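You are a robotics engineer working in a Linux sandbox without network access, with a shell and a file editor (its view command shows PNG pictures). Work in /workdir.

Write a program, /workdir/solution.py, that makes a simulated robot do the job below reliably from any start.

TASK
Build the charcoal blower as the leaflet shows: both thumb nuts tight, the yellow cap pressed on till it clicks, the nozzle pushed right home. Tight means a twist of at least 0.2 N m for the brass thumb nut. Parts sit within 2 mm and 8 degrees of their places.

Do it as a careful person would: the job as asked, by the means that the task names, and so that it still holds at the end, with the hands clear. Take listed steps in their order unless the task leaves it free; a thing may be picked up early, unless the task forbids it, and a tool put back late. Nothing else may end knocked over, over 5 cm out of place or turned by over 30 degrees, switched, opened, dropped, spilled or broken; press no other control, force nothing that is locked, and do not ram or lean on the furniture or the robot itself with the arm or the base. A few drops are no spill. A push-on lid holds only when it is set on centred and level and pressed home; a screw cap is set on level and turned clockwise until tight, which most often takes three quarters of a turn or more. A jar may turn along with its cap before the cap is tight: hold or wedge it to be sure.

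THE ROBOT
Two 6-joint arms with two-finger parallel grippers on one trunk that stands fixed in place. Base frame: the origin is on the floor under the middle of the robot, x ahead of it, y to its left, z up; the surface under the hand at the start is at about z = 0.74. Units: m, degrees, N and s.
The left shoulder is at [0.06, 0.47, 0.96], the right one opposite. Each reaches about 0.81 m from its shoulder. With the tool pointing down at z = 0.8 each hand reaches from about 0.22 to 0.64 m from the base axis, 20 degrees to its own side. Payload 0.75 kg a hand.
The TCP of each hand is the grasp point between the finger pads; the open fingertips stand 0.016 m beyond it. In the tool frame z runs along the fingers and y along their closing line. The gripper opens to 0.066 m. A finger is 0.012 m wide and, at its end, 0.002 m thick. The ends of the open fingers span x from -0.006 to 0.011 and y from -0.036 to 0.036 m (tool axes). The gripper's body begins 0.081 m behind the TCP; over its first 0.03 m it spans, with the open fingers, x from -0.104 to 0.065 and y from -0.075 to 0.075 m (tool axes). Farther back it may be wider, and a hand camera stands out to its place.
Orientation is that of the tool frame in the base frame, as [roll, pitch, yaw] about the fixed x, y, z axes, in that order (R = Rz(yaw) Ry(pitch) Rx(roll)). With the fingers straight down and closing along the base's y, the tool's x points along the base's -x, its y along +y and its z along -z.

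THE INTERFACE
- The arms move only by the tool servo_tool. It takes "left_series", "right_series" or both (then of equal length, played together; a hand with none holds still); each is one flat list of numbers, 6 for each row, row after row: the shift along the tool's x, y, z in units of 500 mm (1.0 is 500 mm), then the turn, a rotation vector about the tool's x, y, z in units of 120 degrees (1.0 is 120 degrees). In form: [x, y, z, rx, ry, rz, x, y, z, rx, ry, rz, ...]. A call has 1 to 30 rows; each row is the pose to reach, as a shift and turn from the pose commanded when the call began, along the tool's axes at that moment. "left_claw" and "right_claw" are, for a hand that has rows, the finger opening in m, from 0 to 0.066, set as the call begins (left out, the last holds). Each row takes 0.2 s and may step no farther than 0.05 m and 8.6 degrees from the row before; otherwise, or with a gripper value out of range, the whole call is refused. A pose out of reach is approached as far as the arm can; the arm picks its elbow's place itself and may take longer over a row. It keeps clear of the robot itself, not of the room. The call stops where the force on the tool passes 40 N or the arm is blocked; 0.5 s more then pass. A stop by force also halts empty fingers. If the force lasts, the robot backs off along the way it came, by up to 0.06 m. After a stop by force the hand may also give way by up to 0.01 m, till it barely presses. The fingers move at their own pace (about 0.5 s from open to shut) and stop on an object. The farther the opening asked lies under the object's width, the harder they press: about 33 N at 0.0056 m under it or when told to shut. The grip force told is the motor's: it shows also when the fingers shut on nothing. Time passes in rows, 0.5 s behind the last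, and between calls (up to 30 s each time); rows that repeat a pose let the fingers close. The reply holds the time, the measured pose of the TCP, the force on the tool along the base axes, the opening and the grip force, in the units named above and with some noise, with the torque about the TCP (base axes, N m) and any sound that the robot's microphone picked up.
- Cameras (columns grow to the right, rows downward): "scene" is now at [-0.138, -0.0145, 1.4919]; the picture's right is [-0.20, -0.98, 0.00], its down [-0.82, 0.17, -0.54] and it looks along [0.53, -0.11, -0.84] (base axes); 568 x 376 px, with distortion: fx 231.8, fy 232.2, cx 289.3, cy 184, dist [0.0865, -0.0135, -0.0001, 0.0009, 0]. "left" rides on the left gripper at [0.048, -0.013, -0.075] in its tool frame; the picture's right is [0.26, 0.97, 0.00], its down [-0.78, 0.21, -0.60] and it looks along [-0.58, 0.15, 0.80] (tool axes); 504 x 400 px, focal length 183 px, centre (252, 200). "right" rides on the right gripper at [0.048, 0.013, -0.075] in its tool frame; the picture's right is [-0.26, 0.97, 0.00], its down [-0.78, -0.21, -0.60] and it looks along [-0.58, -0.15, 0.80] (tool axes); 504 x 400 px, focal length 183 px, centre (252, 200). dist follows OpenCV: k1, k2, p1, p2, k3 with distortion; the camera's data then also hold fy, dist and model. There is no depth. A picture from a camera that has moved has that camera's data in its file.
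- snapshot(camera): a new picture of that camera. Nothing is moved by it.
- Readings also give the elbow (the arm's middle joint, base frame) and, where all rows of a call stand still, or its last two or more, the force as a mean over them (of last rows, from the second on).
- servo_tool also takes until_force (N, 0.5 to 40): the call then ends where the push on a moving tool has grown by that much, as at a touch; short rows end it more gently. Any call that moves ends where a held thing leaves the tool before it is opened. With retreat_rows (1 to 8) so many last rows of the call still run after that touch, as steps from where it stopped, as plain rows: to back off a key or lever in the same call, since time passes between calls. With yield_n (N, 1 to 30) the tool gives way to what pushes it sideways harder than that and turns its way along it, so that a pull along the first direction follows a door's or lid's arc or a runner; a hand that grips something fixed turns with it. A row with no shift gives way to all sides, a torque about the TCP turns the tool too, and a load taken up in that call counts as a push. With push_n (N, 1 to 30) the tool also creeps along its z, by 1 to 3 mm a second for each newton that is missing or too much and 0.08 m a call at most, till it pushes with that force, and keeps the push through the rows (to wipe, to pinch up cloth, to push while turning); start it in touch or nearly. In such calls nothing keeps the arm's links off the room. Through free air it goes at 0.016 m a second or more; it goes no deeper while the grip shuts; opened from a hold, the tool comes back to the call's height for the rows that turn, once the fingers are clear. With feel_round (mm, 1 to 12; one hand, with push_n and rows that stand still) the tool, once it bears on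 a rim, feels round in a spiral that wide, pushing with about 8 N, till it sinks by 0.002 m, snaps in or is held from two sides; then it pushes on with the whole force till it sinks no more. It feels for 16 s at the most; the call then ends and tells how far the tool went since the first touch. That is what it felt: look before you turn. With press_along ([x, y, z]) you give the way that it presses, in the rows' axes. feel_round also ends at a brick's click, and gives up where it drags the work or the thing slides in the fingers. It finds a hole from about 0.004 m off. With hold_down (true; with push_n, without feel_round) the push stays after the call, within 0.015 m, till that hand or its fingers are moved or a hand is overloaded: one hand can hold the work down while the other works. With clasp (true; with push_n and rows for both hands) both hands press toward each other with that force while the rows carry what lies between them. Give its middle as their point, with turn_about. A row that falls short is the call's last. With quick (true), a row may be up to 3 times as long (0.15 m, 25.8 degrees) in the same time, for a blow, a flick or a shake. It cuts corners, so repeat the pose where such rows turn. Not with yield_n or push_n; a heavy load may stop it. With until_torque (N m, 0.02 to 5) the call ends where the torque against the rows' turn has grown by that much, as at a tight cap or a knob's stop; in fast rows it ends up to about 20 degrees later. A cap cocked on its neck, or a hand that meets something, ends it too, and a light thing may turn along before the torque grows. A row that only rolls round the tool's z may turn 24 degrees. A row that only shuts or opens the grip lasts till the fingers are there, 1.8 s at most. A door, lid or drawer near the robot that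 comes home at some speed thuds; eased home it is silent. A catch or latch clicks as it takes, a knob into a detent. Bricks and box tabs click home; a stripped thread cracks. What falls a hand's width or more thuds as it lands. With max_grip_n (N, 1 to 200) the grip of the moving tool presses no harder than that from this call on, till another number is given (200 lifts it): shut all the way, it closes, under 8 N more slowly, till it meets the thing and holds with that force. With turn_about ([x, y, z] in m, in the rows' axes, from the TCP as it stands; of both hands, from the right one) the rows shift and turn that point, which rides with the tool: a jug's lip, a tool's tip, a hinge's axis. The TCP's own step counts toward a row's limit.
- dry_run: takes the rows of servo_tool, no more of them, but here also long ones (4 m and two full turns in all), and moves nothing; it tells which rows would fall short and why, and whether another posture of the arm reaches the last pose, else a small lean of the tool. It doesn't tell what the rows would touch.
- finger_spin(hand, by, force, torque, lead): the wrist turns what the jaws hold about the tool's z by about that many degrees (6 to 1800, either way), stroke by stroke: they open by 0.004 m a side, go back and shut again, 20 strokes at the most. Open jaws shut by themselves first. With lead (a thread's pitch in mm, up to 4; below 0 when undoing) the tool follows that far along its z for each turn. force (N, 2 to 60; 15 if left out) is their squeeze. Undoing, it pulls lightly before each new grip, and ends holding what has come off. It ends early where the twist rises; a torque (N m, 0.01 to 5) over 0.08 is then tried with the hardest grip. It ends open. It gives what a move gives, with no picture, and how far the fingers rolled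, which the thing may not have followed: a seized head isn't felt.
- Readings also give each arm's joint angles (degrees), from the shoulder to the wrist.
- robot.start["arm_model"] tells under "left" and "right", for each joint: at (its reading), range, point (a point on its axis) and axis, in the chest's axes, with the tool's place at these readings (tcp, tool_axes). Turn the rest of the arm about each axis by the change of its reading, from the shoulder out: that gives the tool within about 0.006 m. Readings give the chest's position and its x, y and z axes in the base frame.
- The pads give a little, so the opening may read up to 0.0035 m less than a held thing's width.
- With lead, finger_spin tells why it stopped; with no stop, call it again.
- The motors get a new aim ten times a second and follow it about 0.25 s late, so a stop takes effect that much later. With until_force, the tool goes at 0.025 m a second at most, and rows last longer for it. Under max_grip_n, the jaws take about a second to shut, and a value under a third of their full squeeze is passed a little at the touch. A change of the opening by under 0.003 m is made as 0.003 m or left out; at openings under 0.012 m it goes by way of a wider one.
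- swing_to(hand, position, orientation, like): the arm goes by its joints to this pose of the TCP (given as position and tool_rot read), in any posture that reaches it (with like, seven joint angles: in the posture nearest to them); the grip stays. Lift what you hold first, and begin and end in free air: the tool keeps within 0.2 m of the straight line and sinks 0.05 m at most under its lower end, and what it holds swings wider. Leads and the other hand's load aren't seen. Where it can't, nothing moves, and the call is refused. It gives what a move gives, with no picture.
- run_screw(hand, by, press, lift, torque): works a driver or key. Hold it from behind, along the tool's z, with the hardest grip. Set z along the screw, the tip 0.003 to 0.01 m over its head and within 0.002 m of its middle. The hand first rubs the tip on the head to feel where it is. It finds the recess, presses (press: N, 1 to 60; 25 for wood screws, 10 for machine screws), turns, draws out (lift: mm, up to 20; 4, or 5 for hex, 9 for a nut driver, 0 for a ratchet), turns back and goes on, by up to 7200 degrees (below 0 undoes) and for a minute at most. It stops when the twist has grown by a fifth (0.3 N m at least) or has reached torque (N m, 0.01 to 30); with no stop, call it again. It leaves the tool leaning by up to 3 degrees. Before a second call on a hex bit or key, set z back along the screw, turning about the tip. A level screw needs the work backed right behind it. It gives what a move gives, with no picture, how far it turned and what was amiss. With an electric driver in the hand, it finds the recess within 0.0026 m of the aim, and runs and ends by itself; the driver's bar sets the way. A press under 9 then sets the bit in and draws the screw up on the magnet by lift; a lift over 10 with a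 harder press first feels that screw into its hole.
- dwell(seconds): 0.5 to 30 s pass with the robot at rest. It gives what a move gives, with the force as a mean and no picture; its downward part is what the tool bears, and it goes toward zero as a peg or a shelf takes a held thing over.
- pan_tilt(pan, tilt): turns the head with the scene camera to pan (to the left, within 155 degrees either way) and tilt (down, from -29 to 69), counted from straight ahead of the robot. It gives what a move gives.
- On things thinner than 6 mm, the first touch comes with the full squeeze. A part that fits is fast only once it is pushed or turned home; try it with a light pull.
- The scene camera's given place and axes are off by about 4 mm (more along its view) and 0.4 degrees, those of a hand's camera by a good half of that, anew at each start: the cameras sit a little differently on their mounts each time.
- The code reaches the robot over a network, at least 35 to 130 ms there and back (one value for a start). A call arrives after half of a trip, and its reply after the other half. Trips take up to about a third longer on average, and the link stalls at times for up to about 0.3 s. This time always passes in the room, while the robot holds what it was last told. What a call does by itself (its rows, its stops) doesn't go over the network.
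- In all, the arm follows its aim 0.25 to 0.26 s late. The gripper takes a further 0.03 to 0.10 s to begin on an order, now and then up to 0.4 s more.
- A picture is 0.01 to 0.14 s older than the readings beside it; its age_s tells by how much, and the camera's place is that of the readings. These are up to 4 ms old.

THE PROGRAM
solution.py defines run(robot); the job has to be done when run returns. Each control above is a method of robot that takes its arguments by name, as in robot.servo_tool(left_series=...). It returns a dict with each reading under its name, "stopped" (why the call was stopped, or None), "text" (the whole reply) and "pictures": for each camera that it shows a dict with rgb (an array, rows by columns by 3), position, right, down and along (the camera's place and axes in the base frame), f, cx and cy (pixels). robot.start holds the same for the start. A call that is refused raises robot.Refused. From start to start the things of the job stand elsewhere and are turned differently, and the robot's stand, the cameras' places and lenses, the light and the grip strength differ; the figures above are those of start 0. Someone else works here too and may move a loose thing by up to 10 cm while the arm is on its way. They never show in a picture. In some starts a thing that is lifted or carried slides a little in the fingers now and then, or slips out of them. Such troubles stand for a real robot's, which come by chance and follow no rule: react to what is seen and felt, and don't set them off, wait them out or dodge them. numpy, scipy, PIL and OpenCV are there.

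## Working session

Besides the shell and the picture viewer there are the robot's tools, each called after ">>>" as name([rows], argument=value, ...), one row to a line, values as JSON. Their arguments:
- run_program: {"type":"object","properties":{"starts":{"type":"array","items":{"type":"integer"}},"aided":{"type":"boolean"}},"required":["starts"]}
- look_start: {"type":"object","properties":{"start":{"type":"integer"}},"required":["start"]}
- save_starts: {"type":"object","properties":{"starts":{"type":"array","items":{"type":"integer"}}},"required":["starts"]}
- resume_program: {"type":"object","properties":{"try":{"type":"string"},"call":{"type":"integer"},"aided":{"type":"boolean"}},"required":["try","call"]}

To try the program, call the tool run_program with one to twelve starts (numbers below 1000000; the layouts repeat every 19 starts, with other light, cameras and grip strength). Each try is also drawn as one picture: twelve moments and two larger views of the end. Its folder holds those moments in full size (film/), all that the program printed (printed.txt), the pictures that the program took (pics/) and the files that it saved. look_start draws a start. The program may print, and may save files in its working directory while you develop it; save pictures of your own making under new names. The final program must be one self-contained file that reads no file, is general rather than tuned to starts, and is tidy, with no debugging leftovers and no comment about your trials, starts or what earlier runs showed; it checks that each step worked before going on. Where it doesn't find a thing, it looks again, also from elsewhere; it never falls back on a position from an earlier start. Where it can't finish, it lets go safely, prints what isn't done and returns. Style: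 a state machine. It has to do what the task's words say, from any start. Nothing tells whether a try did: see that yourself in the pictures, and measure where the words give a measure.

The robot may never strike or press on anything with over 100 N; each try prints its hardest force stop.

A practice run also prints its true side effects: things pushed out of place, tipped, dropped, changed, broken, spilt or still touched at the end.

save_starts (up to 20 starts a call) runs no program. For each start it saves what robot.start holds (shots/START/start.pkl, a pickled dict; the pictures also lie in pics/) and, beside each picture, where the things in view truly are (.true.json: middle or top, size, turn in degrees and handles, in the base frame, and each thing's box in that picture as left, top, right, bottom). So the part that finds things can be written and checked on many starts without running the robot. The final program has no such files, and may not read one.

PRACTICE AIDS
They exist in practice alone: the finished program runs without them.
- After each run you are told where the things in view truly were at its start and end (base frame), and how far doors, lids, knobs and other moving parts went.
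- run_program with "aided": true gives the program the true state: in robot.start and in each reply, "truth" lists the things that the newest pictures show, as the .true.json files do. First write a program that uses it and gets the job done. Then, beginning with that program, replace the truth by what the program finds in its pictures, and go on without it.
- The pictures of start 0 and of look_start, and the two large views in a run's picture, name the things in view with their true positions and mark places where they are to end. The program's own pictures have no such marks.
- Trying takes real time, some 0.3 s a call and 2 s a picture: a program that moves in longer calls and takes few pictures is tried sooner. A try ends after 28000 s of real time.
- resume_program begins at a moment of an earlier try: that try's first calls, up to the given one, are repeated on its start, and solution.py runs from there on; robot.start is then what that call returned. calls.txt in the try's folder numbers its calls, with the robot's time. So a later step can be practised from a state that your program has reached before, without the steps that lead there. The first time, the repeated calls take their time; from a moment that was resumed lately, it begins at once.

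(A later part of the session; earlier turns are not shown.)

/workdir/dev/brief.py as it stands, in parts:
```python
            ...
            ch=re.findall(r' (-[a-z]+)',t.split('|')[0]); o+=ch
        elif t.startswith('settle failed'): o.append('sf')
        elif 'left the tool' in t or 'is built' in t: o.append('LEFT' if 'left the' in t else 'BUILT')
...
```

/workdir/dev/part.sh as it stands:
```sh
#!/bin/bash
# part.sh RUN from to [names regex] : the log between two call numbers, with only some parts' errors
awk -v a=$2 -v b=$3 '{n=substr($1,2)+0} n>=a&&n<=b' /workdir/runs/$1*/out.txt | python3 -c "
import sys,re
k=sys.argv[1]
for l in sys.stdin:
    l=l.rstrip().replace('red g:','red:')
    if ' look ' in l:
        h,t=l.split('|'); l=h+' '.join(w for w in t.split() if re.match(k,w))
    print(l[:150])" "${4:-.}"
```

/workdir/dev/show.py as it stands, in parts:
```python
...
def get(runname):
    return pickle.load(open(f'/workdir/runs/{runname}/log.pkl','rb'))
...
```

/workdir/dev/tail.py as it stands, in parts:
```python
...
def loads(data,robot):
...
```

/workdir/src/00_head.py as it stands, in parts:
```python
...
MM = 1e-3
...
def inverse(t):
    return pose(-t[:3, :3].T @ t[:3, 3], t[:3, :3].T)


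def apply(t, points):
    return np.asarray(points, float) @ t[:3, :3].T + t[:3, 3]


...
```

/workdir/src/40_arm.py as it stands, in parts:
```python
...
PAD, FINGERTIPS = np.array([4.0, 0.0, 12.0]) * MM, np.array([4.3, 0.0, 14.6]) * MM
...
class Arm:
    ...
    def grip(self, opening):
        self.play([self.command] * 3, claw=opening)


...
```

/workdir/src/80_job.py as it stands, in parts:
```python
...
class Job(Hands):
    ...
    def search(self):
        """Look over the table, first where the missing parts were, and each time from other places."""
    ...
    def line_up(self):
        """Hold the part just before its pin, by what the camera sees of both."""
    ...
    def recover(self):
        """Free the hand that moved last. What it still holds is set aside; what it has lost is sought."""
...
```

>>> run_program(starts=[161,162,163,164,165,166,167,168,169,170,171,172], aided=true)

```text
start 161: the program ran to its end; ended at 1385 s after 928 calls; force stops 0; side effects: none; picture: runs/047_start161/film.png
truly, at the start (base frame, m): bronze bush middle [0.433, -0.078, 0.745], turned 11.0 degrees; fan wheel middle [0.33, 0.324, 0.761], turned -176.0 degrees; blower side plate middle [0.573, 0.332, 0.765], turned -73.0 degrees; cream double gear middle [0.563, -0.252, 0.75], turned 105.0 degrees; red crank gear middle [0.372, 0.028, 0.75], turned -98.0 degrees; blower crank middle [0.59, -0.06, 0.761], turned 23.0 degrees; blower nozzle middle [0.464, -0.181, 0.757], turned 113.0 degrees; brass thumb nut middle [0.445, 0.203, 0.747], turned -41.0 degrees; brass thumb nut middle [0.37, 0.21, 0.747], turned 68.0 degrees; yellow crank cap middle [0.419, 0.118, 0.747], turned 86.0 degrees
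truly, at the end (base frame, m): fan wheel middle [0.307, -0.018, 0.776], turned 122.0 degrees; blower side plate middle [0.301, -0.025, 0.805], turned -95.0 degrees; cream double gear middle [0.31, 0.016, 0.797], turned -95.0 degrees; red crank gear middle [0.341, -0.007, 0.809], turned -4.0 degrees; blower crank middle [0.339, -0.032, 0.829], turned -94.0 degrees; blower nozzle middle [0.256, -0.144, 0.758], turned -95.0 degrees; brass thumb nut middle [0.251, 0.028, 0.791], turned -32.0 degrees; brass thumb nut middle [0.338, -0.083, 0.791], turned -22.0 degrees; yellow crank cap middle [0.341, -0.007, 0.828], turned 36.0 degrees; blue faucet lever middle [0.478, 0.652, 0.746], turned -140.0 degrees; brass spindle middle [0.57, 0.66, 0.766], turned -90.0 degrees; blue gland nut middle [0.46, 0.74, 0.748], turned -90.0 degrees

start 162: the program ran to its end; ended at 1830 s after 1201 calls; force stops 0; side effects: none; picture: runs/047_start162/film.png
truly, at the start (base frame, m): bronze bush middle [0.449, 0.227, 0.745], turned 169.0 degrees; fan wheel middle [0.358, 0.256, 0.761], turned 83.0 degrees; blower side plate middle [0.581, 0.224, 0.765], turned 70.0 degrees; cream double gear middle [0.366, -0.127, 0.75], turned 84.0 degrees; red crank gear middle [0.399, -0.215, 0.75], turned 44.0 degrees; blower crank middle [0.45, -0.02, 0.761], turned 74.0 degrees; blower nozzle middle [0.584, -0.233, 0.757], turned 59.0 degrees; brass thumb nut middle [0.447, 0.058, 0.747], turned 59.0 degrees; brass thumb nut middle [0.454, 0.141, 0.747], turned 29.0 degrees; yellow crank cap middle [0.462, -0.115, 0.747], turned 91.0 degrees; blue blower case middle [0.587, -0.045, 0.77], turned -90.0 degrees
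truly, at the end (base frame, m): fan wheel middle [0.294, -0.015, 0.776], turned 53.0 degrees; blower side plate middle [0.288, -0.022, 0.805], turned -90.0 degrees; cream double gear middle [0.294, 0.02, 0.797], turned 93.0 degrees; red crank gear middle [0.327, -0.001, 0.809], turned 177.0 degrees; blower crank middle [0.325, -0.026, 0.829], turned -93.0 degrees; blower nozzle middle [0.254, -0.144, 0.758], turned -90.0 degrees; brass thumb nut middle [0.331, -0.077, 0.792], turned 116.0 degrees; brass thumb nut middle [0.235, 0.026, 0.791], turned 175.0 degrees; yellow crank cap middle [0.326, -0.001, 0.828], turned 134.0 degrees; blue faucet lever middle [0.478, 0.502, 0.746], turned -140.0 degrees; blue gland nut middle [0.46, 0.59, 0.748], turned -90.0 degrees; brass spindle middle [0.57, 0.51, 0.766], turned -90.0 degrees; black seat ring middle [0.55, 0.58, 0.745], turned -90.0 degrees

start 163: the program ran to its end; ended at 1330 s after 863 calls; force stops 0; side effects: none; picture: runs/047_start163/film.png
truly, at the start (base frame, m): bronze bush middle [0.454, 0.012, 0.745], turned -171.0 degrees; fan wheel middle [0.389, 0.229, 0.761], turned -60.0 degrees; blower side plate middle [0.571, 0.379, 0.765], turned 83.0 degrees; cream double gear middle [0.564, -0.094, 0.75], turned -149.0 degrees; red crank gear middle [0.45, -0.338, 0.75], turned -49.0 degrees; blower crank middle [0.401, -0.215, 0.761], turned 98.0 degrees; blower nozzle middle [0.628, -0.244, 0.757], turned 50.0 degrees; brass thumb nut middle [0.504, 0.212, 0.747], turned 158.0 degrees; brass thumb nut middle [0.476, 0.075, 0.747], turned -87.0 degrees; yellow crank cap middle [0.46, 0.121, 0.747], turned -23.0 degrees; blue blower case middle [0.587, 0.055, 0.77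], turned -90.0 degrees
truly, at the end (base frame, m): fan wheel middle [0.306, -0.008, 0.776], turned -123.0 degrees; blower side plate middle [0.301, -0.016, 0.805], turned -87.0 degrees; cream double gear middle [0.304, 0.026, 0.797], turned -87.0 degrees; red crank gear middle [0.338, 0.008, 0.809], turned 3.0 degrees; blower crank middle [0.339, -0.017, 0.829], turned -86.0 degrees; blower nozzle middle [0.274, -0.139, 0.758], turned -87.0 degrees; brass thumb nut middle [0.245, 0.03, 0.791], turned -8.0 degrees; brass thumb nut middle [0.347, -0.067, 0.791], turned -168.0 degrees; yellow crank cap middle [0.338, 0.008, 0.829], turned -75.0 degrees; blue faucet lever middle [0.478, 0.602, 0.746], turned -140.0 degrees; blue gland nut middle [0.46, 0.69, 0.748], turned -90.0 degrees; black seat ring middle [0.55, 0.68, 0.745], turned -90.0 degrees

start 164: the program ran to its end; ended at 1327 s after 861 calls; force stops 0; side effects: none; picture: runs/047_start164/film.png
truly, at the start (base frame, m): bronze bush middle [0.413, -0.135, 0.745], turned 35.0 degrees; fan wheel middle [0.417, 0.247, 0.761], turned -106.0 degrees; blower side plate middle [0.622, 0.321, 0.765], turned -50.0 degrees; cream double gear middle [0.363, 0.053, 0.75], turned 92.0 degrees; red crank gear middle [0.506, -0.313, 0.75], turned -161.0 degrees; blower crank middle [0.602, -0.173, 0.761], turned -55.0 degrees; blower nozzle middle [0.651, -0.353, 0.757], turned 3.0 degrees; brass thumb nut middle [0.432, 0.128, 0.747], turned -100.0 degrees; brass thumb nut middle [0.461, -0.053, 0.747], turned -132.0 degrees; yellow crank cap middle [0.51, -0.139, 0.747], turned 93.0 degrees; blue blower case middle [0.587, 0.005, 0.77], turned -90.0 degrees
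truly, at the end (base frame, m): fan wheel middle [0.295, 0.002, 0.776], turned -155.0 degrees; blower side plate middle [0.29, -0.007, 0.805], turned -85.0 degrees; cream double gear middle [0.292, 0.035, 0.797], turned 95.0 degrees; red crank gear middle [0.326, 0.018, 0.809], turned -174.0 degrees; blower crank middle [0.328, -0.007, 0.829], turned -84.0 degrees; blower nozzle middle [0.267, -0.131, 0.758], turned -85.0 degrees; brass thumb nut middle [0.232, 0.038, 0.791], turned 137.0 degrees; brass thumb nut middle [0.337, -0.057, 0.791], turned -31.0 degrees; yellow crank cap middle [0.326, 0.018, 0.828], turned 65.0 degrees; blue faucet lever middle [0.478, 0.552, 0.746], turned -140.0 degrees; blue gland nut middle [0.46, 0.64, 0.748], turned -90.0 degrees; brass spindle middle [0.57, 0.56, 0.766], turned -90.0 degrees

start 165: the program ran to its end; ended at 1536 s after 984 calls; force stops 0; side effects: none; picture: runs/047_start165/film.png
truly, at the start (base frame, m): bronze bush middle [0.461, -0.238, 0.745], turned -63.0 degrees; fan wheel middle [0.39, 0.351, 0.761], turned -63.0 degrees; blower side plate middle [0.58, 0.332, 0.765], turned 83.0 degrees; cream double gear middle [0.463, 0.098, 0.75], turned 178.0 degrees; red crank gear middle [0.466, -0.165, 0.75], turned 110.0 degrees; blower crank middle [0.586, -0.276, 0.761], turned 98.0 degrees; blower nozzle middle [0.594, -0.125, 0.757], turned -141.0 degrees; brass thumb nut middle [0.434, 0.182, 0.747], turned -58.0 degrees; brass thumb nut middle [0.492, 0.223, 0.747], turned -24.0 degrees; yellow crank cap middle [0.377, -0.045, 0.747], turned 175.0 degrees; blue blower case middle [0.587, 0.055, 0.77], turned -90.0 degrees
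truly, at the end (base frame, m): fan wheel middle [0.304, -0.005, 0.776], turned -122.0 degrees; blower side plate middle [0.298, -0.012, 0.805], turned -87.0 degrees; cream double gear middle [0.302, 0.029, 0.797], turned 93.0 degrees; red crank gear middle [0.335, 0.011, 0.809], turned -177.0 degrees; blower crank middle [0.336, -0.014, 0.829], turned -87.0 degrees; blower nozzle middle [0.27, -0.136, 0.758], turned -87.0 degrees; brass thumb nut middle [0.243, 0.033, 0.791], turned 1.0 degrees; brass thumb nut middle [0.344, -0.065, 0.792], turned -29.0 degrees; yellow crank cap middle [0.335, 0.011, 0.828], turned -137.0 degrees; blue faucet lever middle [0.478, 0.602, 0.746], turned -140.0 degrees; blue gland nut middle [0.46, 0.69, 0.748], turned -90.0 degrees; brass spindle middle [0.57, 0.61, 0.766], turned -90.0 degrees; black seat ring middle [0.55, 0.68, 0.745], turned -90.0 degrees

start 166: the program ran to its end; ended at 1440 s after 900 calls; force stops 0; side effects: none; picture: runs/047_start166/film.png
truly, at the start (base frame, m): bronze bush middle [0.361, 0.112, 0.745], turned 92.0 degrees; fan wheel middle [0.32, 0.214, 0.761], turned -133.0 degrees; blower side plate middle [0.592, 0.309, 0.765], turned -19.0 degrees; cream double gear middle [0.522, -0.368, 0.75], turned 94.0 degrees; red crank gear middle [0.287, -0.112, 0.75], turned 175.0 degrees; blower crank middle [0.766, -0.278, 0.761], turned 7.0 degrees; blower nozzle middle [0.65, -0.293, 0.757], turned 127.0 degrees; brass thumb nut middle [0.412, 0.011, 0.747], turned 41.0 degrees; brass thumb nut middle [0.324, 0.017, 0.747], turned -146.0 degrees; yellow crank cap middle [0.434, -0.104, 0.747], turned -104.0 degrees; blue blower case middle [0.587, -0.045, 0.77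], turned -90.0 degrees
truly, at the end (base frame, m): fan wheel middle [0.308, -0.003, 0.776], turned -156.0 degrees; blower side plate middle [0.303, -0.012, 0.805], turned -85.0 degrees; cream double gear middle [0.305, 0.03, 0.797], turned -86.0 degrees; red crank gear middle [0.339, 0.013, 0.809], turned -174.0 degrees; blower crank middle [0.342, -0.012, 0.829], turned -85.0 degrees; blower nozzle middle [0.279, -0.136, 0.758], turned -85.0 degrees; brass thumb nut middle [0.246, 0.033, 0.791], turned -5.0 degrees; brass thumb nut middle [0.35, -0.062, 0.791], turned 145.0 degrees; yellow crank cap middle [0.339, 0.013, 0.828], turned -115.0 degrees; blue faucet lever middle [0.478, 0.502, 0.746], turned -140.0 degrees; blue gland nut middle [0.46, 0.59, 0.748], turned -90.0 degrees; brass spindle middle [0.57, 0.51, 0.766], turned -90.0 degrees; black seat ring middle [0.55, 0.58, 0.745], turned -90.0 degrees

start 167: the program ran to its end; ended at 1428 s after 925 calls; force stops 0; side effects: none; picture: runs/047_start167/film.png
truly, at the start (base frame, m): bronze bush middle [0.476, -0.293, 0.745], turned -140.0 degrees; fan wheel middle [0.504, 0.239, 0.761], turned -146.0 degrees; blower side plate middle [0.668, 0.257, 0.765], turned 8.0 degrees; cream double gear middle [0.358, -0.229, 0.75], turned -92.0 degrees; red crank gear middle [0.318, -0.11, 0.75], turned 113.0 degrees; blower crank middle [0.538, -0.372, 0.761], turned -131.0 degrees; blower nozzle middle [0.623, -0.227, 0.757], turned -110.0 degrees; brass thumb nut middle [0.408, 0.079, 0.747], turned 116.0 degrees; brass thumb nut middle [0.525, 0.105, 0.747], turned -169.0 degrees; yellow crank cap middle [0.45, -0.033, 0.747], turned 148.0 degrees; blue blower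 case middle [0.587, -0.045, 0.77], turned -90.0 degrees; blower leaflet middle [0.809, -0.13, 0.873], turned -91.0 degrees
truly, at the end (base frame, m): fan wheel middle [0.298, -0.007, 0.776], turned 166.0 degrees; blower side plate middle [0.291, -0.014, 0.805], turned -89.0 degrees; cream double gear middle [0.296, 0.028, 0.797], turned -89.0 degrees; red crank gear middle [0.329, 0.009, 0.809], turned 91.0 degrees; blower crank middle [0.33, -0.016, 0.829], turned -89.0 degrees; blower nozzle middle [0.261, -0.137, 0.758], turned -89.0 degrees; brass thumb nut middle [0.336, -0.067, 0.792], turned 80.0 degrees; brass thumb nut middle [0.237, 0.033, 0.791], turned 43.0 degrees; yellow crank cap middle [0.329, 0.009, 0.828], turned -136.0 degrees; blue faucet lever middle [0.478, 0.502, 0.746], turned -140.0 degrees; blue gland nut middle [0.46, 0.59, 0.748], turned -90.0 degrees; brass spindle middle [0.57, 0.51, 0.766], turned -90.0 degrees; black seat ring middle [0.55, 0.58, 0.745], turned -90.0 degrees

start 168: the program ran to its end; ended at 1549 s after 918 calls; force stops 0; side effects: none; picture: runs/047_start168/film.png
truly, at the start (base frame, m): bronze bush middle [0.469, 0.099, 0.745], turned 71.0 degrees; fan wheel middle [0.459, 0.257, 0.761], turned 83.0 degrees; blower side plate middle [0.642, 0.231, 0.765], turned -99.0 degrees; cream double gear middle [0.443, -0.258, 0.75], turned -172.0 degrees; red crank gear middle [0.432, -0.01, 0.75], turned 122.0 degrees; blower crank middle [0.487, -0.115, 0.761], turned -45.0 degrees; blower nozzle middle [0.567, -0.271, 0.757], turned -131.0 degrees; brass thumb nut middle [0.402, 0.117, 0.747], turned -62.0 degrees; brass thumb nut middle [0.299, 0.11, 0.747], turned 66.0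 degrees; yellow crank cap middle [0.357, 0.015, 0.747], turned -7.0 degrees; blue blower case middle [0.587, 0.055, 0.77], turned -90.0 degrees
truly, at the end (base frame, m): fan wheel middle [0.315, 0.002, 0.776], turned 56.0 degrees; blower side plate middle [0.31, -0.006, 0.805], turned -89.0 degrees; cream double gear middle [0.315, 0.036, 0.797], turned -91.0 degrees; red crank gear middle [0.348, 0.016, 0.809], turned -88.0 degrees; blower crank middle [0.349, -0.009, 0.829], turned -88.0 degrees; blower nozzle middle [0.278, -0.128, 0.758], turned -89.0 degrees; brass thumb nut middle [0.256, 0.043, 0.791], turned -178.0 degrees; brass thumb nut middle [0.353, -0.059, 0.792], turned 51.0 degrees; yellow crank cap middle [0.348, 0.016, 0.828], turned -165.0 degrees; blue faucet lever middle [0.478, 0.602, 0.746], turned -140.0 degrees; blue gland nut middle [0.46, 0.69, 0.748], turned -90.0 degrees; brass spindle middle [0.57, 0.61, 0.766], turned -90.0 degrees; black seat ring middle [0.55, 0.68, 0.745], turned -90.0 degrees

start 169: the program ran to its end; ended at 2000 s after 1192 calls; force stops 0; side effects: none; picture: runs/047_start169/film.png
truly, at the start (base frame, m): bronze bush middle [0.499, -0.38, 0.745], turned 30.0 degrees; fan wheel middle [0.334, 0.09, 0.761], turned 74.0 degrees; blower side plate middle [0.603, 0.322, 0.765], turned 140.0 degrees; cream double gear middle [0.458, -0.103, 0.75], turned -3.0 degrees; red crank gear middle [0.297, -0.234, 0.75], turned -73.0 degrees; blower crank middle [0.589, -0.253, 0.761], turned -146.0 degrees; blower nozzle middle [0.584, -0.356, 0.757], turned 94.0 degrees; brass thumb nut middle [0.595, 0.157, 0.747], turned -9.0 degrees; brass thumb nut middle [0.437, 0.07,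 0.747], turned -22.0 degrees; yellow crank cap middle [0.395, -0.092, 0.747], turned -176.0 degrees; blue blower case middle [0.587, -0.045, 0.77], turned -90.0 degrees
truly, at the end (base frame, m): fan wheel middle [0.3, -0.014, 0.776], turned 93.0 degrees; blower side plate middle [0.295, -0.022, 0.805], turned -87.0 degrees; cream double gear middle [0.299, 0.02, 0.797], turned 92.0 degrees; red crank gear middle [0.332, 0.002, 0.809], turned -87.0 degrees; blower crank middle [0.334, -0.024, 0.829], turned -87.0 degrees; blower nozzle middle [0.267, -0.145, 0.758], turned -87.0 degrees; brass thumb nut middle [0.34, -0.074, 0.791], turned 72.0 degrees; brass thumb nut middle [0.24, 0.025, 0.791], turned -116.0 degrees; yellow crank cap middle [0.332, 0.002, 0.828], turned 119.0 degrees; blue faucet lever middle [0.478, 0.502, 0.746], turned -140.0 degrees; blue gland nut middle [0.46, 0.59, 0.748], turned -90.0 degrees; brass spindle middle [0.57, 0.51, 0.766], turned -90.0 degrees; black seat ring middle [0.55, 0.58, 0.745], turned -90.0 degrees

start 170: the program ran to its end; ended at 1507 s after 926 calls; force stops 0; side effects: none; picture: runs/047_start170/film.png
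truly, at the start (base frame, m): bronze bush middle [0.545, -0.389, 0.745], turned 66.0 degrees; fan wheel middle [0.505, 0.241, 0.761], turned -65.0 degrees; blower side plate middle [0.709, 0.245, 0.765], turned 73.0 degrees; cream double gear middle [0.586, -0.281, 0.75], turned 91.0 degrees; red crank gear middle [0.413, -0.194, 0.75], turned -59.0 degrees; blower crank middle [0.415, 0.007, 0.761], turned 81.0 degrees; blower nozzle middle [0.532, -0.215, 0.757], turned -179.0 degrees; brass thumb nut middle [0.447, 0.143, 0.747], turned -107.0 degrees; brass thumb nut middle [0.463, -0.077, 0.747], turned 32.0 degrees; yellow crank cap middle [0.313, -0.032, 0.747], turned -158.0 degrees; blue blower case middle [0.587, -0.045, 0.77], turned -90.0 degrees
truly, at the end (base frame, m): fan wheel middle [0.305, -0.017, 0.776], turned -120.0 degrees; blower side plate middle [0.301, -0.026, 0.805], turned -85.0 degrees; cream double gear middle [0.303, 0.017, 0.797], turned 95.0 degrees; red crank gear middle [0.457, -0.073, 0.75], turned 173.0 degrees; blower crank middle [0.377, 0.137, 0.762], turned 114.0 degrees; blower nozzle middle [0.532, -0.215, 0.757], turned -179.0 degrees; brass thumb nut middle [0.243, 0.018, 0.791], turned -72.0 degrees; brass thumb nut middle [0.349, -0.075, 0.791], turned -21.0 degrees; yellow crank cap middle [0.305, 0.095, 0.747], turned -155.0 degrees; blue faucet lever middle [0.478, 0.502, 0.746], turned -140.0 degrees; blue gland nut middle [0.46, 0.59, 0.748], turned -90.0 degrees; brass spindle middle [0.57, 0.51, 0.766], turned -90.0 degrees; black seat ring middle [0.55, 0.58, 0.745], turned -90.0 degrees

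start 171: the program ran to its end; ended at 1359 s after 789 calls; force stops 0; side effects: none; picture: runs/047_start171/film.png
truly, at the start (base frame, m): bronze bush middle [0.462, -0.37, 0.745], turned -42.0 degrees; fan wheel middle [0.338, 0.226, 0.761], turned 71.0 degrees; blower side plate middle [0.589, 0.18, 0.765], turned -90.0 degrees; cream double gear middle [0.379, -0.292, 0.75], turned 47.0 degrees; red crank gear middle [0.595, -0.232, 0.75], turned -54.0 degrees; blower crank middle [0.375, -0.184, 0.761], turned -137.0 degrees; blower nozzle middle [0.686, -0.202, 0.757], turned -80.0 degrees; brass thumb nut middle [0.389, 0.078, 0.747], turned -101.0 degrees; brass thumb nut middle [0.443, 0.112, 0.747], turned -70.0 degrees; yellow crank cap middle [0.445, -0.021, 0.747], turned 111.0 degrees; blue blower case middle [0.587, -0.045, 0.77], turned -90.0 degrees
truly, at the end (base frame, m): fan wheel middle [0.298, 0.154, 0.776], turned 29.0 degrees; blower side plate middle [0.289, 0.149, 0.805], turned -114.0 degrees; cream double gear middle [0.379, -0.292, 0.75], turned 47.0 degrees; red crank gear middle [0.595, -0.232, 0.75], turned -54.0 degrees; blower crank middle [0.375, -0.184, 0.761], turned -137.0 degrees; blower nozzle middle [0.686, -0.202, 0.757], turned -80.0 degrees; brass thumb nut middle [0.261, 0.215, 0.791], turned -84.0 degrees; brass thumb nut middle [0.42, 0.082, 0.747], turned -81.0 degrees; yellow crank cap middle [0.465, -0.198, 0.747], turned 99.0 degrees; blue faucet lever middle [0.478, 0.502, 0.746], turned -140.0 degrees; blue gland nut middle [0.46, 0.59, 0.748], turned -90.0 degrees; brass spindle middle [0.57, 0.51, 0.766], turned -90.0 degrees; black seat ring middle [0.55, 0.58, 0.745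], turned -90.0 degrees; blue blower case middle [0.294, 0.128, 0.77], turned -114.0 degrees

start 172: the program ran to its end; ended at 1551 s after 1042 calls; force stops 0; side effects: none; picture: runs/047_start172/film.png
truly, at the start (base frame, m): bronze bush middle [0.412, -0.152, 0.745], turned 142.0 degrees; fan wheel middle [0.424, 0.405, 0.761], turned -17.0 degrees; blower side plate middle [0.61, 0.288, 0.765], turned -32.0 degrees; cream double gear middle [0.42, -0.077, 0.75], turned 87.0 degrees; red crank gear middle [0.658, -0.188, 0.75], turned -102.0 degrees; blower crank middle [0.512, -0.096, 0.761], turned -38.0 degrees; blower nozzle middle [0.624, -0.301, 0.757], turned 87.0 degrees; brass thumb nut middle [0.463, 0.163, 0.747], turned -33.0 degrees; brass thumb nut middle [0.352, 0.061, 0.747], turned -23.0 degrees; yellow crank cap middle [0.362, 0.114, 0.747], turned 161.0 degrees; blue blower case middle [0.587, 0.055, 0.77], turned -90.0 degrees
truly, at the end (base frame, m): fan wheel middle [0.299, -0.003, 0.776], turned -84.0 degrees; blower side plate middle [0.294, -0.011, 0.805], turned -86.0 degrees; cream double gear middle [0.297, 0.03, 0.797], turned 95.0 degrees; red crank gear middle [0.33, 0.013, 0.809], turned -86.0 degrees; blower crank middle [0.333, -0.012, 0.829], turned -86.0 degrees; blower nozzle middle [0.27, -0.136, 0.758], turned -85.0 degrees; brass thumb nut middle [0.237, 0.033, 0.791], turned -127.0 degrees; brass thumb nut middle [0.341, -0.062, 0.791], turned -79.0 degrees; yellow crank cap middle [0.331, 0.013, 0.828], turned 121.0 degrees; blue faucet lever middle [0.478, 0.602, 0.746], turned -140.0 degrees; blue gland nut middle [0.46, 0.69, 0.748], turned -90.0 degrees; brass spindle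 middle [0.57, 0.61, 0.766], turned -90.0 degrees; black seat ring middle [0.55, 0.68, 0.745], turned -90.0 degrees
```

```bash
cd /workdir; sed -i "s/        elif t.startswith('settle failed')/        elif t.startswith('DROP'): o.append('DROP'+t.split()[-1])\n        elif t.startswith('settle failed')/" dev/brief.py; cat > dev/b.sh <<'E'
python3 /workdir/dev/brief.py "$@" | sed 's/ sf//g; s/ <line_up@[0-9]*>/ ^/g; s/ {[a-z_]*: [a-z ]* has slipped in fingers.}//g; s/<recover@/<r@/g; s/<search@/<s@/g' | grep -v '^ *$' | grep -v "done real"
E
bash dev/b.sh 047
```

```text
047_start161 <s@2> red~ cap~ bush~ DROP20 <r@97> case~ bush ^ fan DROP84 <r@192> fan plat nut DROP78 <r@280> nut tq nut nut tq crea ^ ^ red DROP117 
   [657] servo_tool heard: thud
   <r@658> red cran DROP69 <r@743> cran DROP50 <r@762> cran cran DROP37 <r@792> cran cap SNAP nozz ^ BUILT 
047_start162 <s@2> crea~ DROP33 <r@47> crea~ nut~ cran~ cap~ case~ bush fan plat DROP55 <r@231> plat {fetch: plate lies elsewhere.} <r@236> plat nut DROP85 <r@291> nut~ nut ^ ^ tq nut DROP60 <r@473> nut nut LEFT <r@510> nut nut nut DROP81 <r@563> nut nut nut nut ^ tq crea ^ ^ {enter: cream gear doesn't go on.} <r@866> crea red DROP43 <r@913> red cran ^ ^ {enter: crank doesn't go on.} <r@1031> cran cap SNAP nozz nozz ^ BUILT 
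047_start163 <s@2> bush~ cap~ nut~ DROP21 <r@88> case~ bush DROP84 <r@122> bush DROP76 <r@149> <s@152> bush fan plat DROP81 <r@254> plat nut nut DROP87 
   [430] servo_tool heard: thud
   <r@431> nut -nut {fetch: nut doesn't show where it was.} <r@440> <s@443> nut nut nut tq crea crea red cran ^ cap {fetch: cap lies elsewhere.} <r@745> cap SNAP nozz nozz BUILT 
047_start164 <s@2> crea~ nut~ case~ bush fan plat nut nut {fetch: nut lies elsewhere.} <r@343> nut DROP80 <r@360> nut DROP81 <r@379> <s@382> nut DROP31 <r@421> nut nut nut tq crea red cran cran cap ^ SNAP nozz nozz DROP24 <r@806> nozz BUILT 
047_start165 <s@2> cap~ crea~ case~ bush DROP86 <r@113> bush fan ^ plat DROP79 <r@215> plat ^ ^ {enter: plate doesn't go on.} <r@304> plat DROP78 <r@324> plat ^ ^ nut DROP83 <r@417> nut DROP82 <r@434> nut tq nut DROP47 <r@588> nut nut {fetch: nut lies elsewhere.} <r@609> nut nut nut DROP32 <r@660> nut tq crea red cran cap SNAP nozz DROP56 <r@918> nozz BUILT 
047_start166 <s@2> <s@40> red~ nut~ DROP19 <r@106> nut~ cap~ cran~ -crank {clear_way: crank doesn't show where it was.} <r@149> <s@152> case~ nut~ DROP39 <r@186> bush fan plat nut ^ tq nut nut nut nut nut tq crea red cran cran DROP116 
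   [721] servo_tool heard: thud
   <r@722> <s@725> cran DROP99 
   [740] servo_tool heard: thud
   <r@741> <s@744> cran ^ cap SNAP nozz BUILT 
047_start167 <s@2> red~ cap~ case~ bush DROP64 <r@109> bush fan DROP84 <r@168> fan plat plat nut tq nut DROP60 <r@391> nut DROP44 <r@409> nut DROP48 <r@425> nut nut {fetch: nut lies elsewhere.} <r@452> nut nut DROP17 <r@487> nut tq crea DROP107 
   [626] servo_tool heard: thud
   <r@627> <s@630> crea red cran DROP117 
   [721] servo_tool heard: thud
   <r@722> cran cap ^ SNAP nozz ^ ^ BUILT 
047_start168 <s@2> cap~ -cap {clear_way: cap doesn't show where it was.} <r@41> cap~ DROP34 <r@60> cap~ DROP37 <r@78> nut~ red~ DROP32 <r@117> red~ DROP33 <r@132> red~ bush~ DROP37 <r@166> <s@169> case~ bush fan plat DROP23 <r@279> plat DROP84 <r@295> plat ^ nut tq nut nut tq crea red cran cap {fetch: cap lies elsewhere.} <r@718> cap {fetch: cap lies elsewhere.} <r@723> cap {fetch: cap lies elsewhere.} <r@728> cap {fetch: cap lies elsewhere.} <r@738> cap {fetch: cap lies elsewhere.} <r@743> cap {fetch: cap lies elsewhere.} <r@748> cap {fetch: cap lies elsewhere.} <r@753> cap {fetch: cap lies elsewhere.} <r@759> cap cap {fetch: cap lies elsewhere.} <r@782> cap {fetch: cap lies elsewhere.} <r@787> cap DROP26 <r@803> cap DROP115 
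   [820] servo_tool heard: thud
   <r@821> cap DROP115 
   [835] servo_tool heard: thud
   <r@836> cap SNAP nozz BUILT 
047_start169 <s@2> red~ fan~ DROP20 <r@73> fan~ DROP18 <r@91> cap~ nut~ crea~ DROP18 <r@150> crea~ case~ bush DROP82 <r@202> bush fan ^ plat DROP82 <r@314> plat nut {fetch: nut lies elsewhere.} <r@345> nut LEFT <r@360> nut tq nut nut DROP81 <r@518> nut DROP80 <r@536> nut nut nut DROP80 <r@584> nut tq crea DROP109 
   [715] servo_tool heard: thud
   <r@716> crea DROP109 
   [731] servo_tool heard: thud
   <r@732> crea ^ red cran cran cap DROP129 
   [887] servo_tool heard: thud
   <r@888> cap {fetch: fingers missed cap.} <r@905> <s@908> cap {fetch: cap lies elsewhere.} <r@914> cap {fetch: cap lies elsewhere.} <r@922> cap {fetch: cap lies elsewhere.} <r@927> cap {fetch: cap lies elsewhere.} <r@932> cap {fetch: cap lies elsewhere.} <r@937> cap cap cap {fetch: cap lies elsewhere.} <r@988> cap {fetch: cap lies elsewhere.} <r@994> cap {fetch: cap lies elsewhere.} <r@999> cap {fetch: cap lies elsewhere.} <r@1004> cap {fetch: cap lies elsewhere.} <r@1009> cap DROP29 <r@1024> <s@1027> cap {fetch: cap lies elsewhere.} <r@1031> cap cap SNAP nozz {fetch: nozzle lies elsewhere.} <r@1104> nozz ^ BUILT 
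047_start170 <s@2> cap~ cran~ nut~ case~ bush DROP83 <r@129> bush fan ^ plat plat DROP81 <r@256> plat ^ ^ nut DROP81 <r@330> nut tq nut DROP82 <r@475> nut tq crea red LEFT <r@652> red DROP114 <r@667> <s@670> red {fetch: red gear lies elsewhere.} <r@684> red {fetch: fingers missed red gear.} <r@696> <s@699> red {fetch: red gear lies elsewhere.} <r@727> red {fetch: fingers missed red gear.} <r@744> red {fetch: fingers missed red gear.} <r@755> <s@758> red -red {fetch: red gear doesn't show where it was.} <r@770> <s@773> red {fetch: fingers missed red gear.} <r@794> <s@797> red {fetch: fingers missed red gear.} <r@813> red {fetch: fingers missed red gear.} <r@826> <s@829> red {fetch: fingers missed red gear.} <r@847> red {fetch: fingers missed red gear.} <r@860> <s@863> red -red {fetch: red gear doesn't show where it was.} <r@867> <s@870> red {fetch: red gear doesn't show where it was.} <r@880> red {fetch: fingers missed red gear.} <r@893> <s@896> red -red {fetch: red gear doesn't show where it was.} <r@900> <s@903> red {fetch: red gear doesn't show where it was.} <r@914> <s@917> red -red {fetch: red gear doesn't show where it was.} <r@921> 
   [926] >> Not done: the red gear, the crank, the cap, the nozzle.
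047_start171 <s@2> <s@38> cap~ case~ bush DROP87 
   [116] servo_tool heard: thud
   <r@117> bush nut~ DROP17 <r@182> fan {fetch: fan lies elsewhere.} <r@187> fan DROP85 <r@204> fan plat plat nut DROP98 
   [334] servo_tool heard: thud
   <r@335> nut ^ tq {tighten: fingers missed nut.} <r@508> {check: nut isn't in its place.} <r@517> nut LEFT <r@536> nut LEFT <r@552> nut LEFT <r@572> nut LEFT <r@587> nut LEFT <r@600> nut LEFT <r@614> nut LEFT <r@629> nut LEFT <r@643> nut LEFT <r@659> nut LEFT <r@672> <s@675> nut LEFT <r@691> -case <s@694> nut~ LEFT <r@726> nut~ LEFT <r@739> nut~ LEFT <r@757> nut~ LEFT <r@770> nut~ LEFT <r@784> 
   [789] >> Not done: the nut, the nut, the cream gear, the red gear, the crank, the cap, the nozzle.
047_start172 -cream <s@2> nut~ crea~ DROP31 <r@76> cran~ case~ bush DROP85 <r@142> <s@145> <s@179> bush bush fan ^ plat DROP79 <r@334> plat DROP82 <r@352> plat DROP82 <r@372> plat DROP77 <r@387> plat nut tq nut DROP107 
   [563] servo_tool heard: thud
   <r@564> nut nut LEFT <r@604> nut DROP72 <r@623> nut tq crea red red DROP95 
   [815] servo_tool heard: thud
   <r@816> red cran cap SNAP nozz -nozzle {fetch: nozzle doesn't show where it was.} <r@937> nozz LEFT <r@952> nozz nozz ^ BUILT 
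```

```bash
cd /workdir; dev/part.sh 047_start171 330 540 '.' | cut -c1-150 | grep -v "settle failed" | awk 'NR<8 || NR>20' | head -50
```

```text
[331]   gap 23.5 of 25.4
[332] == line_up t=487
[333] DROP nut height 98
[334] servo_tool heard: thud
[335] >> Setback in line_up: the nut has slipped in the fingers.
[335]   off [88.3  4.9 56.4] yaw -0.0 tilt 1.6
[335] == recover t=492
[365] == enter t=532
[367]  look 90 l case:2,1,0,1d plate:3,2,1,1d nut:2,3,7,t21
[368]   off [-0.1 -0.2 16.3] yaw 0.0 tilt 0.2
[368] == line_up t=543
[370]  look 91 l case:2,1,0,1d plate:3,1,1,1d nut:2,1,0,t1
[372]  look 92 l case:2,1,0,1d plate:3,1,1,1d nut:3,1,1,t1
[377]  look 93 l case:2,1,0,1d plate:3,1,1,1d nut:3,2,0,t1
[378]  look 94 l case:2,1,0,1d plate:3,2,1,1d nut:2,2,0,t1
[378]   off [-0.3  0.5 16.1] yaw 0.0 tilt 0.4
[378] == enter t=551
[380]  look 95 l case:2,1,0,1d plate:3,2,1,1d nut:2,4,7,t23
[381]   off [0.  0.  7.7] yaw 0.0 tilt 0.1
[381] == check t=557
[383]  look 96 l plate:3,2,1,1d fan:3,1,-0,1d nut:2,1,-0
[383]   off [-0.   0.1  6. ] yaw -0.0 tilt 0.1
[383] == screw t=559
[388]  look 97 l case:1,2,0,1d plate:1,3,1,1d fan:1,2,-0,1d nut:1,2,-0
[396]  look 98 l case:1,2,0,0d plate:1,3,1,0d fan:1,2,-1,0d nut:1,3,-0
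[403]  look 99 l case:-1,1,0,1d plate:1,2,1,1d fan:1,1,-1,1d nut:0,1,0
[410]  look 100 l case:0,1,0,0d plate:0,2,1,0d fan:1,2,-1,0d nut:0,1,-0
[417]  look 101 l case:-1,1,0,0d plate:-0,1,1,-0d fan:-0,1,-1,-0d nut:-1,1,0
[424]  look 102 l case:-1,1,0,1d plate:-0,1,1,1d fan:-1,1,-1,1d nut:-0,1,0
[435]  look 103 l case:-1,1,0,1d plate:-0,1,1,0d fan:-1,1,-1,0d nut:-1,0,-0
[442]  look 104 l case:-1,1,0,1d plate:-1,1,1,1d fan:-1,1,-1,1d nut:-1,1,0
[449]  look 105 l case:-2,1,0,0d plate:-1,1,1,0d fan:-1,1,-1,0d nut:-2,0,1
[456]  look 106 l case:-2,-1,0,1d plate:-1,-0,1,1d fan:-1,-0,-1,-0d nut:-2,-1,-0
[463]  look 107 l plate:-1,-0,1,0d fan:-1,-0,-1,0d nut:-1,-1,1
[466] servo_tool stopped in row 7 (left hand): the torque grew by the amount asked; the commanded pose is now the measured one
[466]   off [-0.3 -0.1  0.4] yaw 0.0 tilt 0.1
[466] == tighten t=735
[470]  look 108 l plate:-1,0,1,1d fan:-1,0,-1,-0d nut:-2,0,0
[497]  look 109 l case:-3,1,0,1d plate:-2,1,1,1d fan:-1,1,-1,-0d nut:-2,0,-0
[508] >> Setback in tighten: the fingers missed the nut.
[508]   off [-0.3 -0.1 -0.2] yaw -0.0 tilt 0.1
[508] == recover t=779
[511]  look 110 l 
[511] == take_stock t=782
[511] == check t=782
[513]  look 111 l 
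[515]  look 112 l 
[517]  look 113 l 
[517] >> Setback in check: the nut isn't in its place.
[517]   off [-0.3 -0.1 -0.2] yaw -0.0 tilt 0.1
```

```bash
cd /workdir; dev/part.sh 047_start168 714 790 'look|take ' | cut -c1-150 | sed 's/case[^ ]* //; s/plate[^ ]* //; s/red g[^ ]* //; s/crank[^ ]* //;s/cream[^ ]* //' | head -24; dev/part.sh 047_start170 660 745 'look|take ' | grep red | cut -c1-150 | head -12
```

```text
[714]  look 154 r 
[714]   off [0.  0.  0.1] yaw 0.9 tilt 0.1
[714] == take_stock t=1074
[714] == fetch t=1074
[714] take cap left lean -75 askew 67 rough [0.31 0.14]
[718]  look 155 l 
[718] >> Setback in fetch: the cap lies elsewhere.
[718] == recover t=1095
[721]  look 156 l 
[721] == take_stock t=1099
[721] == fetch t=1099
[721] take cap left lean -45 askew -99 rough [0.3  0.14]
[723]  look 157 l 
[723] >> Setback in fetch: the cap lies elsewhere.
[723] == recover t=1119
[726]  look 158 l 
[726] == take_stock t=1123
[726] == fetch t=1123
[726] take cap left lean -75 askew 67 rough [0.31 0.14]
[728]  look 159 l 
[728] >> Setback in fetch: the cap lies elsewhere.
[728] == recover t=1143
[731]  look 160 l 
[731] == take_stock t=1147
[665] DROP red gear height 114
[667] >> Setback in line_up: the red gear has slipped in the fingers.
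[680]  look 147 l +red gear 
[680] take red gear right lean 0 askew 87  [ 0.43 -0.12]
[684] >> Setback in fetch: the red gear lies elsewhere.
[687] take red gear right lean 0 askew 8  [ 0.43 -0.1 ]
[696] >> Setback in fetch: the fingers missed the red gear.
[723]  look 163 l +red gear 
[723] take red gear right lean 0 askew -41  [ 0.43 -0.12]
[727] >> Setback in fetch: the red gear lies elsewhere.
[730] take red gear right lean 0 askew -94  [ 0.43 -0.1 ]
[744] >> Setback in fetch: the fingers missed the red gear.
```

```bash
cd /workdir/dev; python3 - <<'E'
from show import *
L=get('047_start171'); 
for c in L['calls']:
    if 470<c[0]<512: r=c[3]; print(c[0],c[2],np.round(np.array(r['left_position'])*1000,1),'gap %.1f'%(r['left_finger_gap']*1000),'tw %.2f'%r['left_moment'][2],'q6 %.0f'%r['left_joint angles'][-1],r['left_gripper_force']) if c[0] in(473,474,475,480,485,490,492,493,494,495,496,498,499,502,505,506,507,508,509,510) else 0
for i in (108,109,110,111,112):
    T=L['looks'][i]['truth']; print(i,[(t['name'][-8:],t['centre'],t['yaw'],t['tilt']) for t in (T['things'] if isinstance(T,dict) else T) if t['name'] in('blower side plate',)])
E
python3 show.py 047_start171 109 110 111 f=all c=3 | cut -c1-200
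```

```text
473 {'left_claw': 0.0} [239.5  74.9 800.7] gap 23.5 tw 0.11 q6 125 22.1
474 {} [239.8  75.  800.7] gap 23.5 tw 0.23 q6 121 22.2
475 {} [239.9  75.  800.9] gap 23.8 tw 0.28 q6 117 21.8
480 {} [241.7  74.7 800.7] gap 23.5 tw 0.07 q6 97 22.4
485 {} [241.3  73.  800.6] gap 23.5 tw 0.27 q6 77 22.6
490 {} [238.4  72.3 800.7] gap 23.8 tw 0.17 q6 57 22.2
492 {} [237.7  72.6 800.7] gap 23.5 tw 0.22 q6 49 22.0
493 {} [237.   72.7 800.5] gap 23.5 tw 0.28 q6 45 21.8
494 {'left_claw': 0.0394} [235.7  75.6 799.2] gap 39.5 tw 0.06 q6 44 0.2
495 {'hand': 'left', 'position': [0.237393084006541, 0.07116224334634336, 0.8075446681944874], 'orientation': [-178.7688933517796, -0.7583864530711169, 160.08549052301328]} [235.2  76.5 799.2] gap 39.5 tw 0.04 q6 44 0.0
496 {} [223.8  69.3 799.2] gap 39.5 tw -0.64 q6 123 0.2
498 {} [224.1  69.8 799.1] gap 39.2 tw -0.20 q6 121 0.1
499 {} [225.2  70.9 799. ] gap 38.9 tw -0.35 q6 121 0.1
502 {} [229.3  73.8 798.9] gap 38.6 tw -0.55 q6 121 0.0
505 {} [236.5  77.2 799.2] gap 38.4 tw -0.50 q6 121 0.0
506 {} [236.8  77.  799.2] gap 37.8 tw -0.55 q6 121 0.1
507 {} [236.8  77.  799.2] gap 37.8 tw -0.44 q6 121 0.0
508 {'left_claw': 0.0} [244.4  77.6 799. ] gap 18.2 tw -0.27 q6 121 21.8
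509 {'left_claw': 0.0302} [241.9  78.7 799. ] gap 28.3 tw -0.32 q6 121 0.0
510 {} [241.3  92.2 816.1] gap 30.8 tw -0.29 q6 121 1.1
108 [('de plate', [0.285, 0.016, 0.805], -98.0, 0)]
109 [('de plate', [0.285, 0.017, 0.805], -98.0, 0)]
110 [('de plate', [0.301, 0.043, 0.815], -98.0, 6)]
111 [('de plate', [0.303, 0.052, 0.824], -95.0, 13)]
112 [('de plate', [0.312, 0.062, 0.805], -94.0, 0)]
109 case:s0.84,c0.07,h0.30,u2.1 plate:s0.89,c0.95,h0.53,u2.6 fan:s0.57,c0.98,h0.78,u2.1 nut:s0.84,c0.95,h0.99,u0.7
110
111
```

View /workdir/viz/a.png

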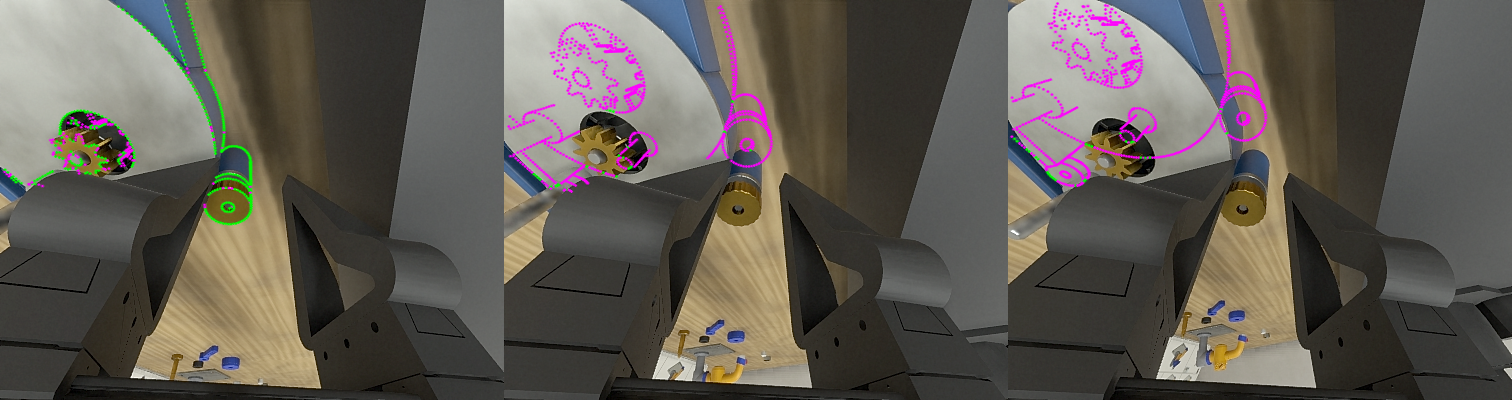

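```bash
cd /workdir/dev; cat > t_tips.py <<'E'
from show import *
for r in sys.argv[1:]:
  A=[]
  for d in sorted(glob.glob(f'/workdir/runs/{r}*')):
    L=get(d.split('/')[-1]); 
    for i,l in enumerate(L['looks']):
        if l['state'] not in('screw','tighten'): continue
        job=loads(l['job'],None); arm=job.grip.arm; tips=[apply(inverse(job.case.world)@arm.pose,(x*MM,y*arm.gap/2,14.6*MM))[2]*1000-43.3 for x in(0,9) for y in(-1,1)]
        c=[c for c in L['calls'] if c[0]==l['n']-1][0][3]
        A.append((round(min(tips),1),l['state'][0],d[-3:],i,c[arm.side+'_moment'][2],round(apply(inverse(job.grip.part.world)@arm.pose,FINGERTIPS)[2]*1000,1)))
  A.sort(); print(r,len(A),np.percentile([a[0] for a in A],[1,5,25,50]),A[:6]); print('   over nut foot',np.percentile([a[5] for a in A],[0,1,5,50,95,100]),'twist',sorted(a[4] for a in A)[:4])
E
python3 t_tips.py 044 045 047
```

```text
044 245 [4.43 5.6  7.4  9.  ] [(np.float64(2.1), 's', '146', 94, -0.01, np.float64(-0.0)), (np.float64(3.3), 't', '143', 108, -0.02, np.float64(2.3)), (np.float64(4.3), 't', '140', 100, -0.07, np.float64(3.8)), (np.float64(4.6), 't', '145', 86, -0.07, np.float64(4.9)), (np.float64(4.8), 't', '145', 105, -0.06, np.float64(4.4)), (np.float64(5.0), 't', '141', 92, -0.01, np.float64(4.2))]
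   over nut foot [0.   1.8  3.42 5.1  7.78 9.9 ] twist [-0.13, -0.12, -0.11, -0.1]
045 230 [4.63 5.54 7.3  9.15] [(np.float64(2.0), 't', '152', 121, -0.06, np.float64(1.8)), (np.float64(2.8), 's', '149', 93, -0.04, np.float64(-0.1)), (np.float64(4.6), 't', '150', 119, -0.06, np.float64(3.8)), (np.float64(4.7), 't', '156', 81, -0.09, np.float64(3.2)), (np.float64(4.8), 's', '152', 119, -0.02, np.float64(3.6)), (np.float64(4.8), 't', '153', 107, -0.07, np.float64(4.1))]
   over nut foot [-0.1   1.97  3.54  5.3   7.7  10.5 ] twist [-0.11, -0.11, -0.1, -0.09]
047 239 [4.44 5.6  7.3  8.9 ] [(np.float64(2.1), 't', '162', 164, -0.01, np.float64(1.7)), (np.float64(4.1), 's', '169', 145, -0.06, np.float64(2.1)), (np.float64(4.4), 't', '171', 109, -0.64, np.float64(4.0)), (np.float64(4.5), 't', '170', 127, -0.06, np.float64(3.8)), (np.float64(4.9), 't', '164', 71, -0.1, np.float64(3.9)), (np.float64(4.9), 't', '169', 106, -0.03, np.float64(3.8))]
   over nut foot [ 0.5   1.78  3.19  5.2   7.9  10.  ] twist [-0.64, -0.13, -0.11, -0.11]
```

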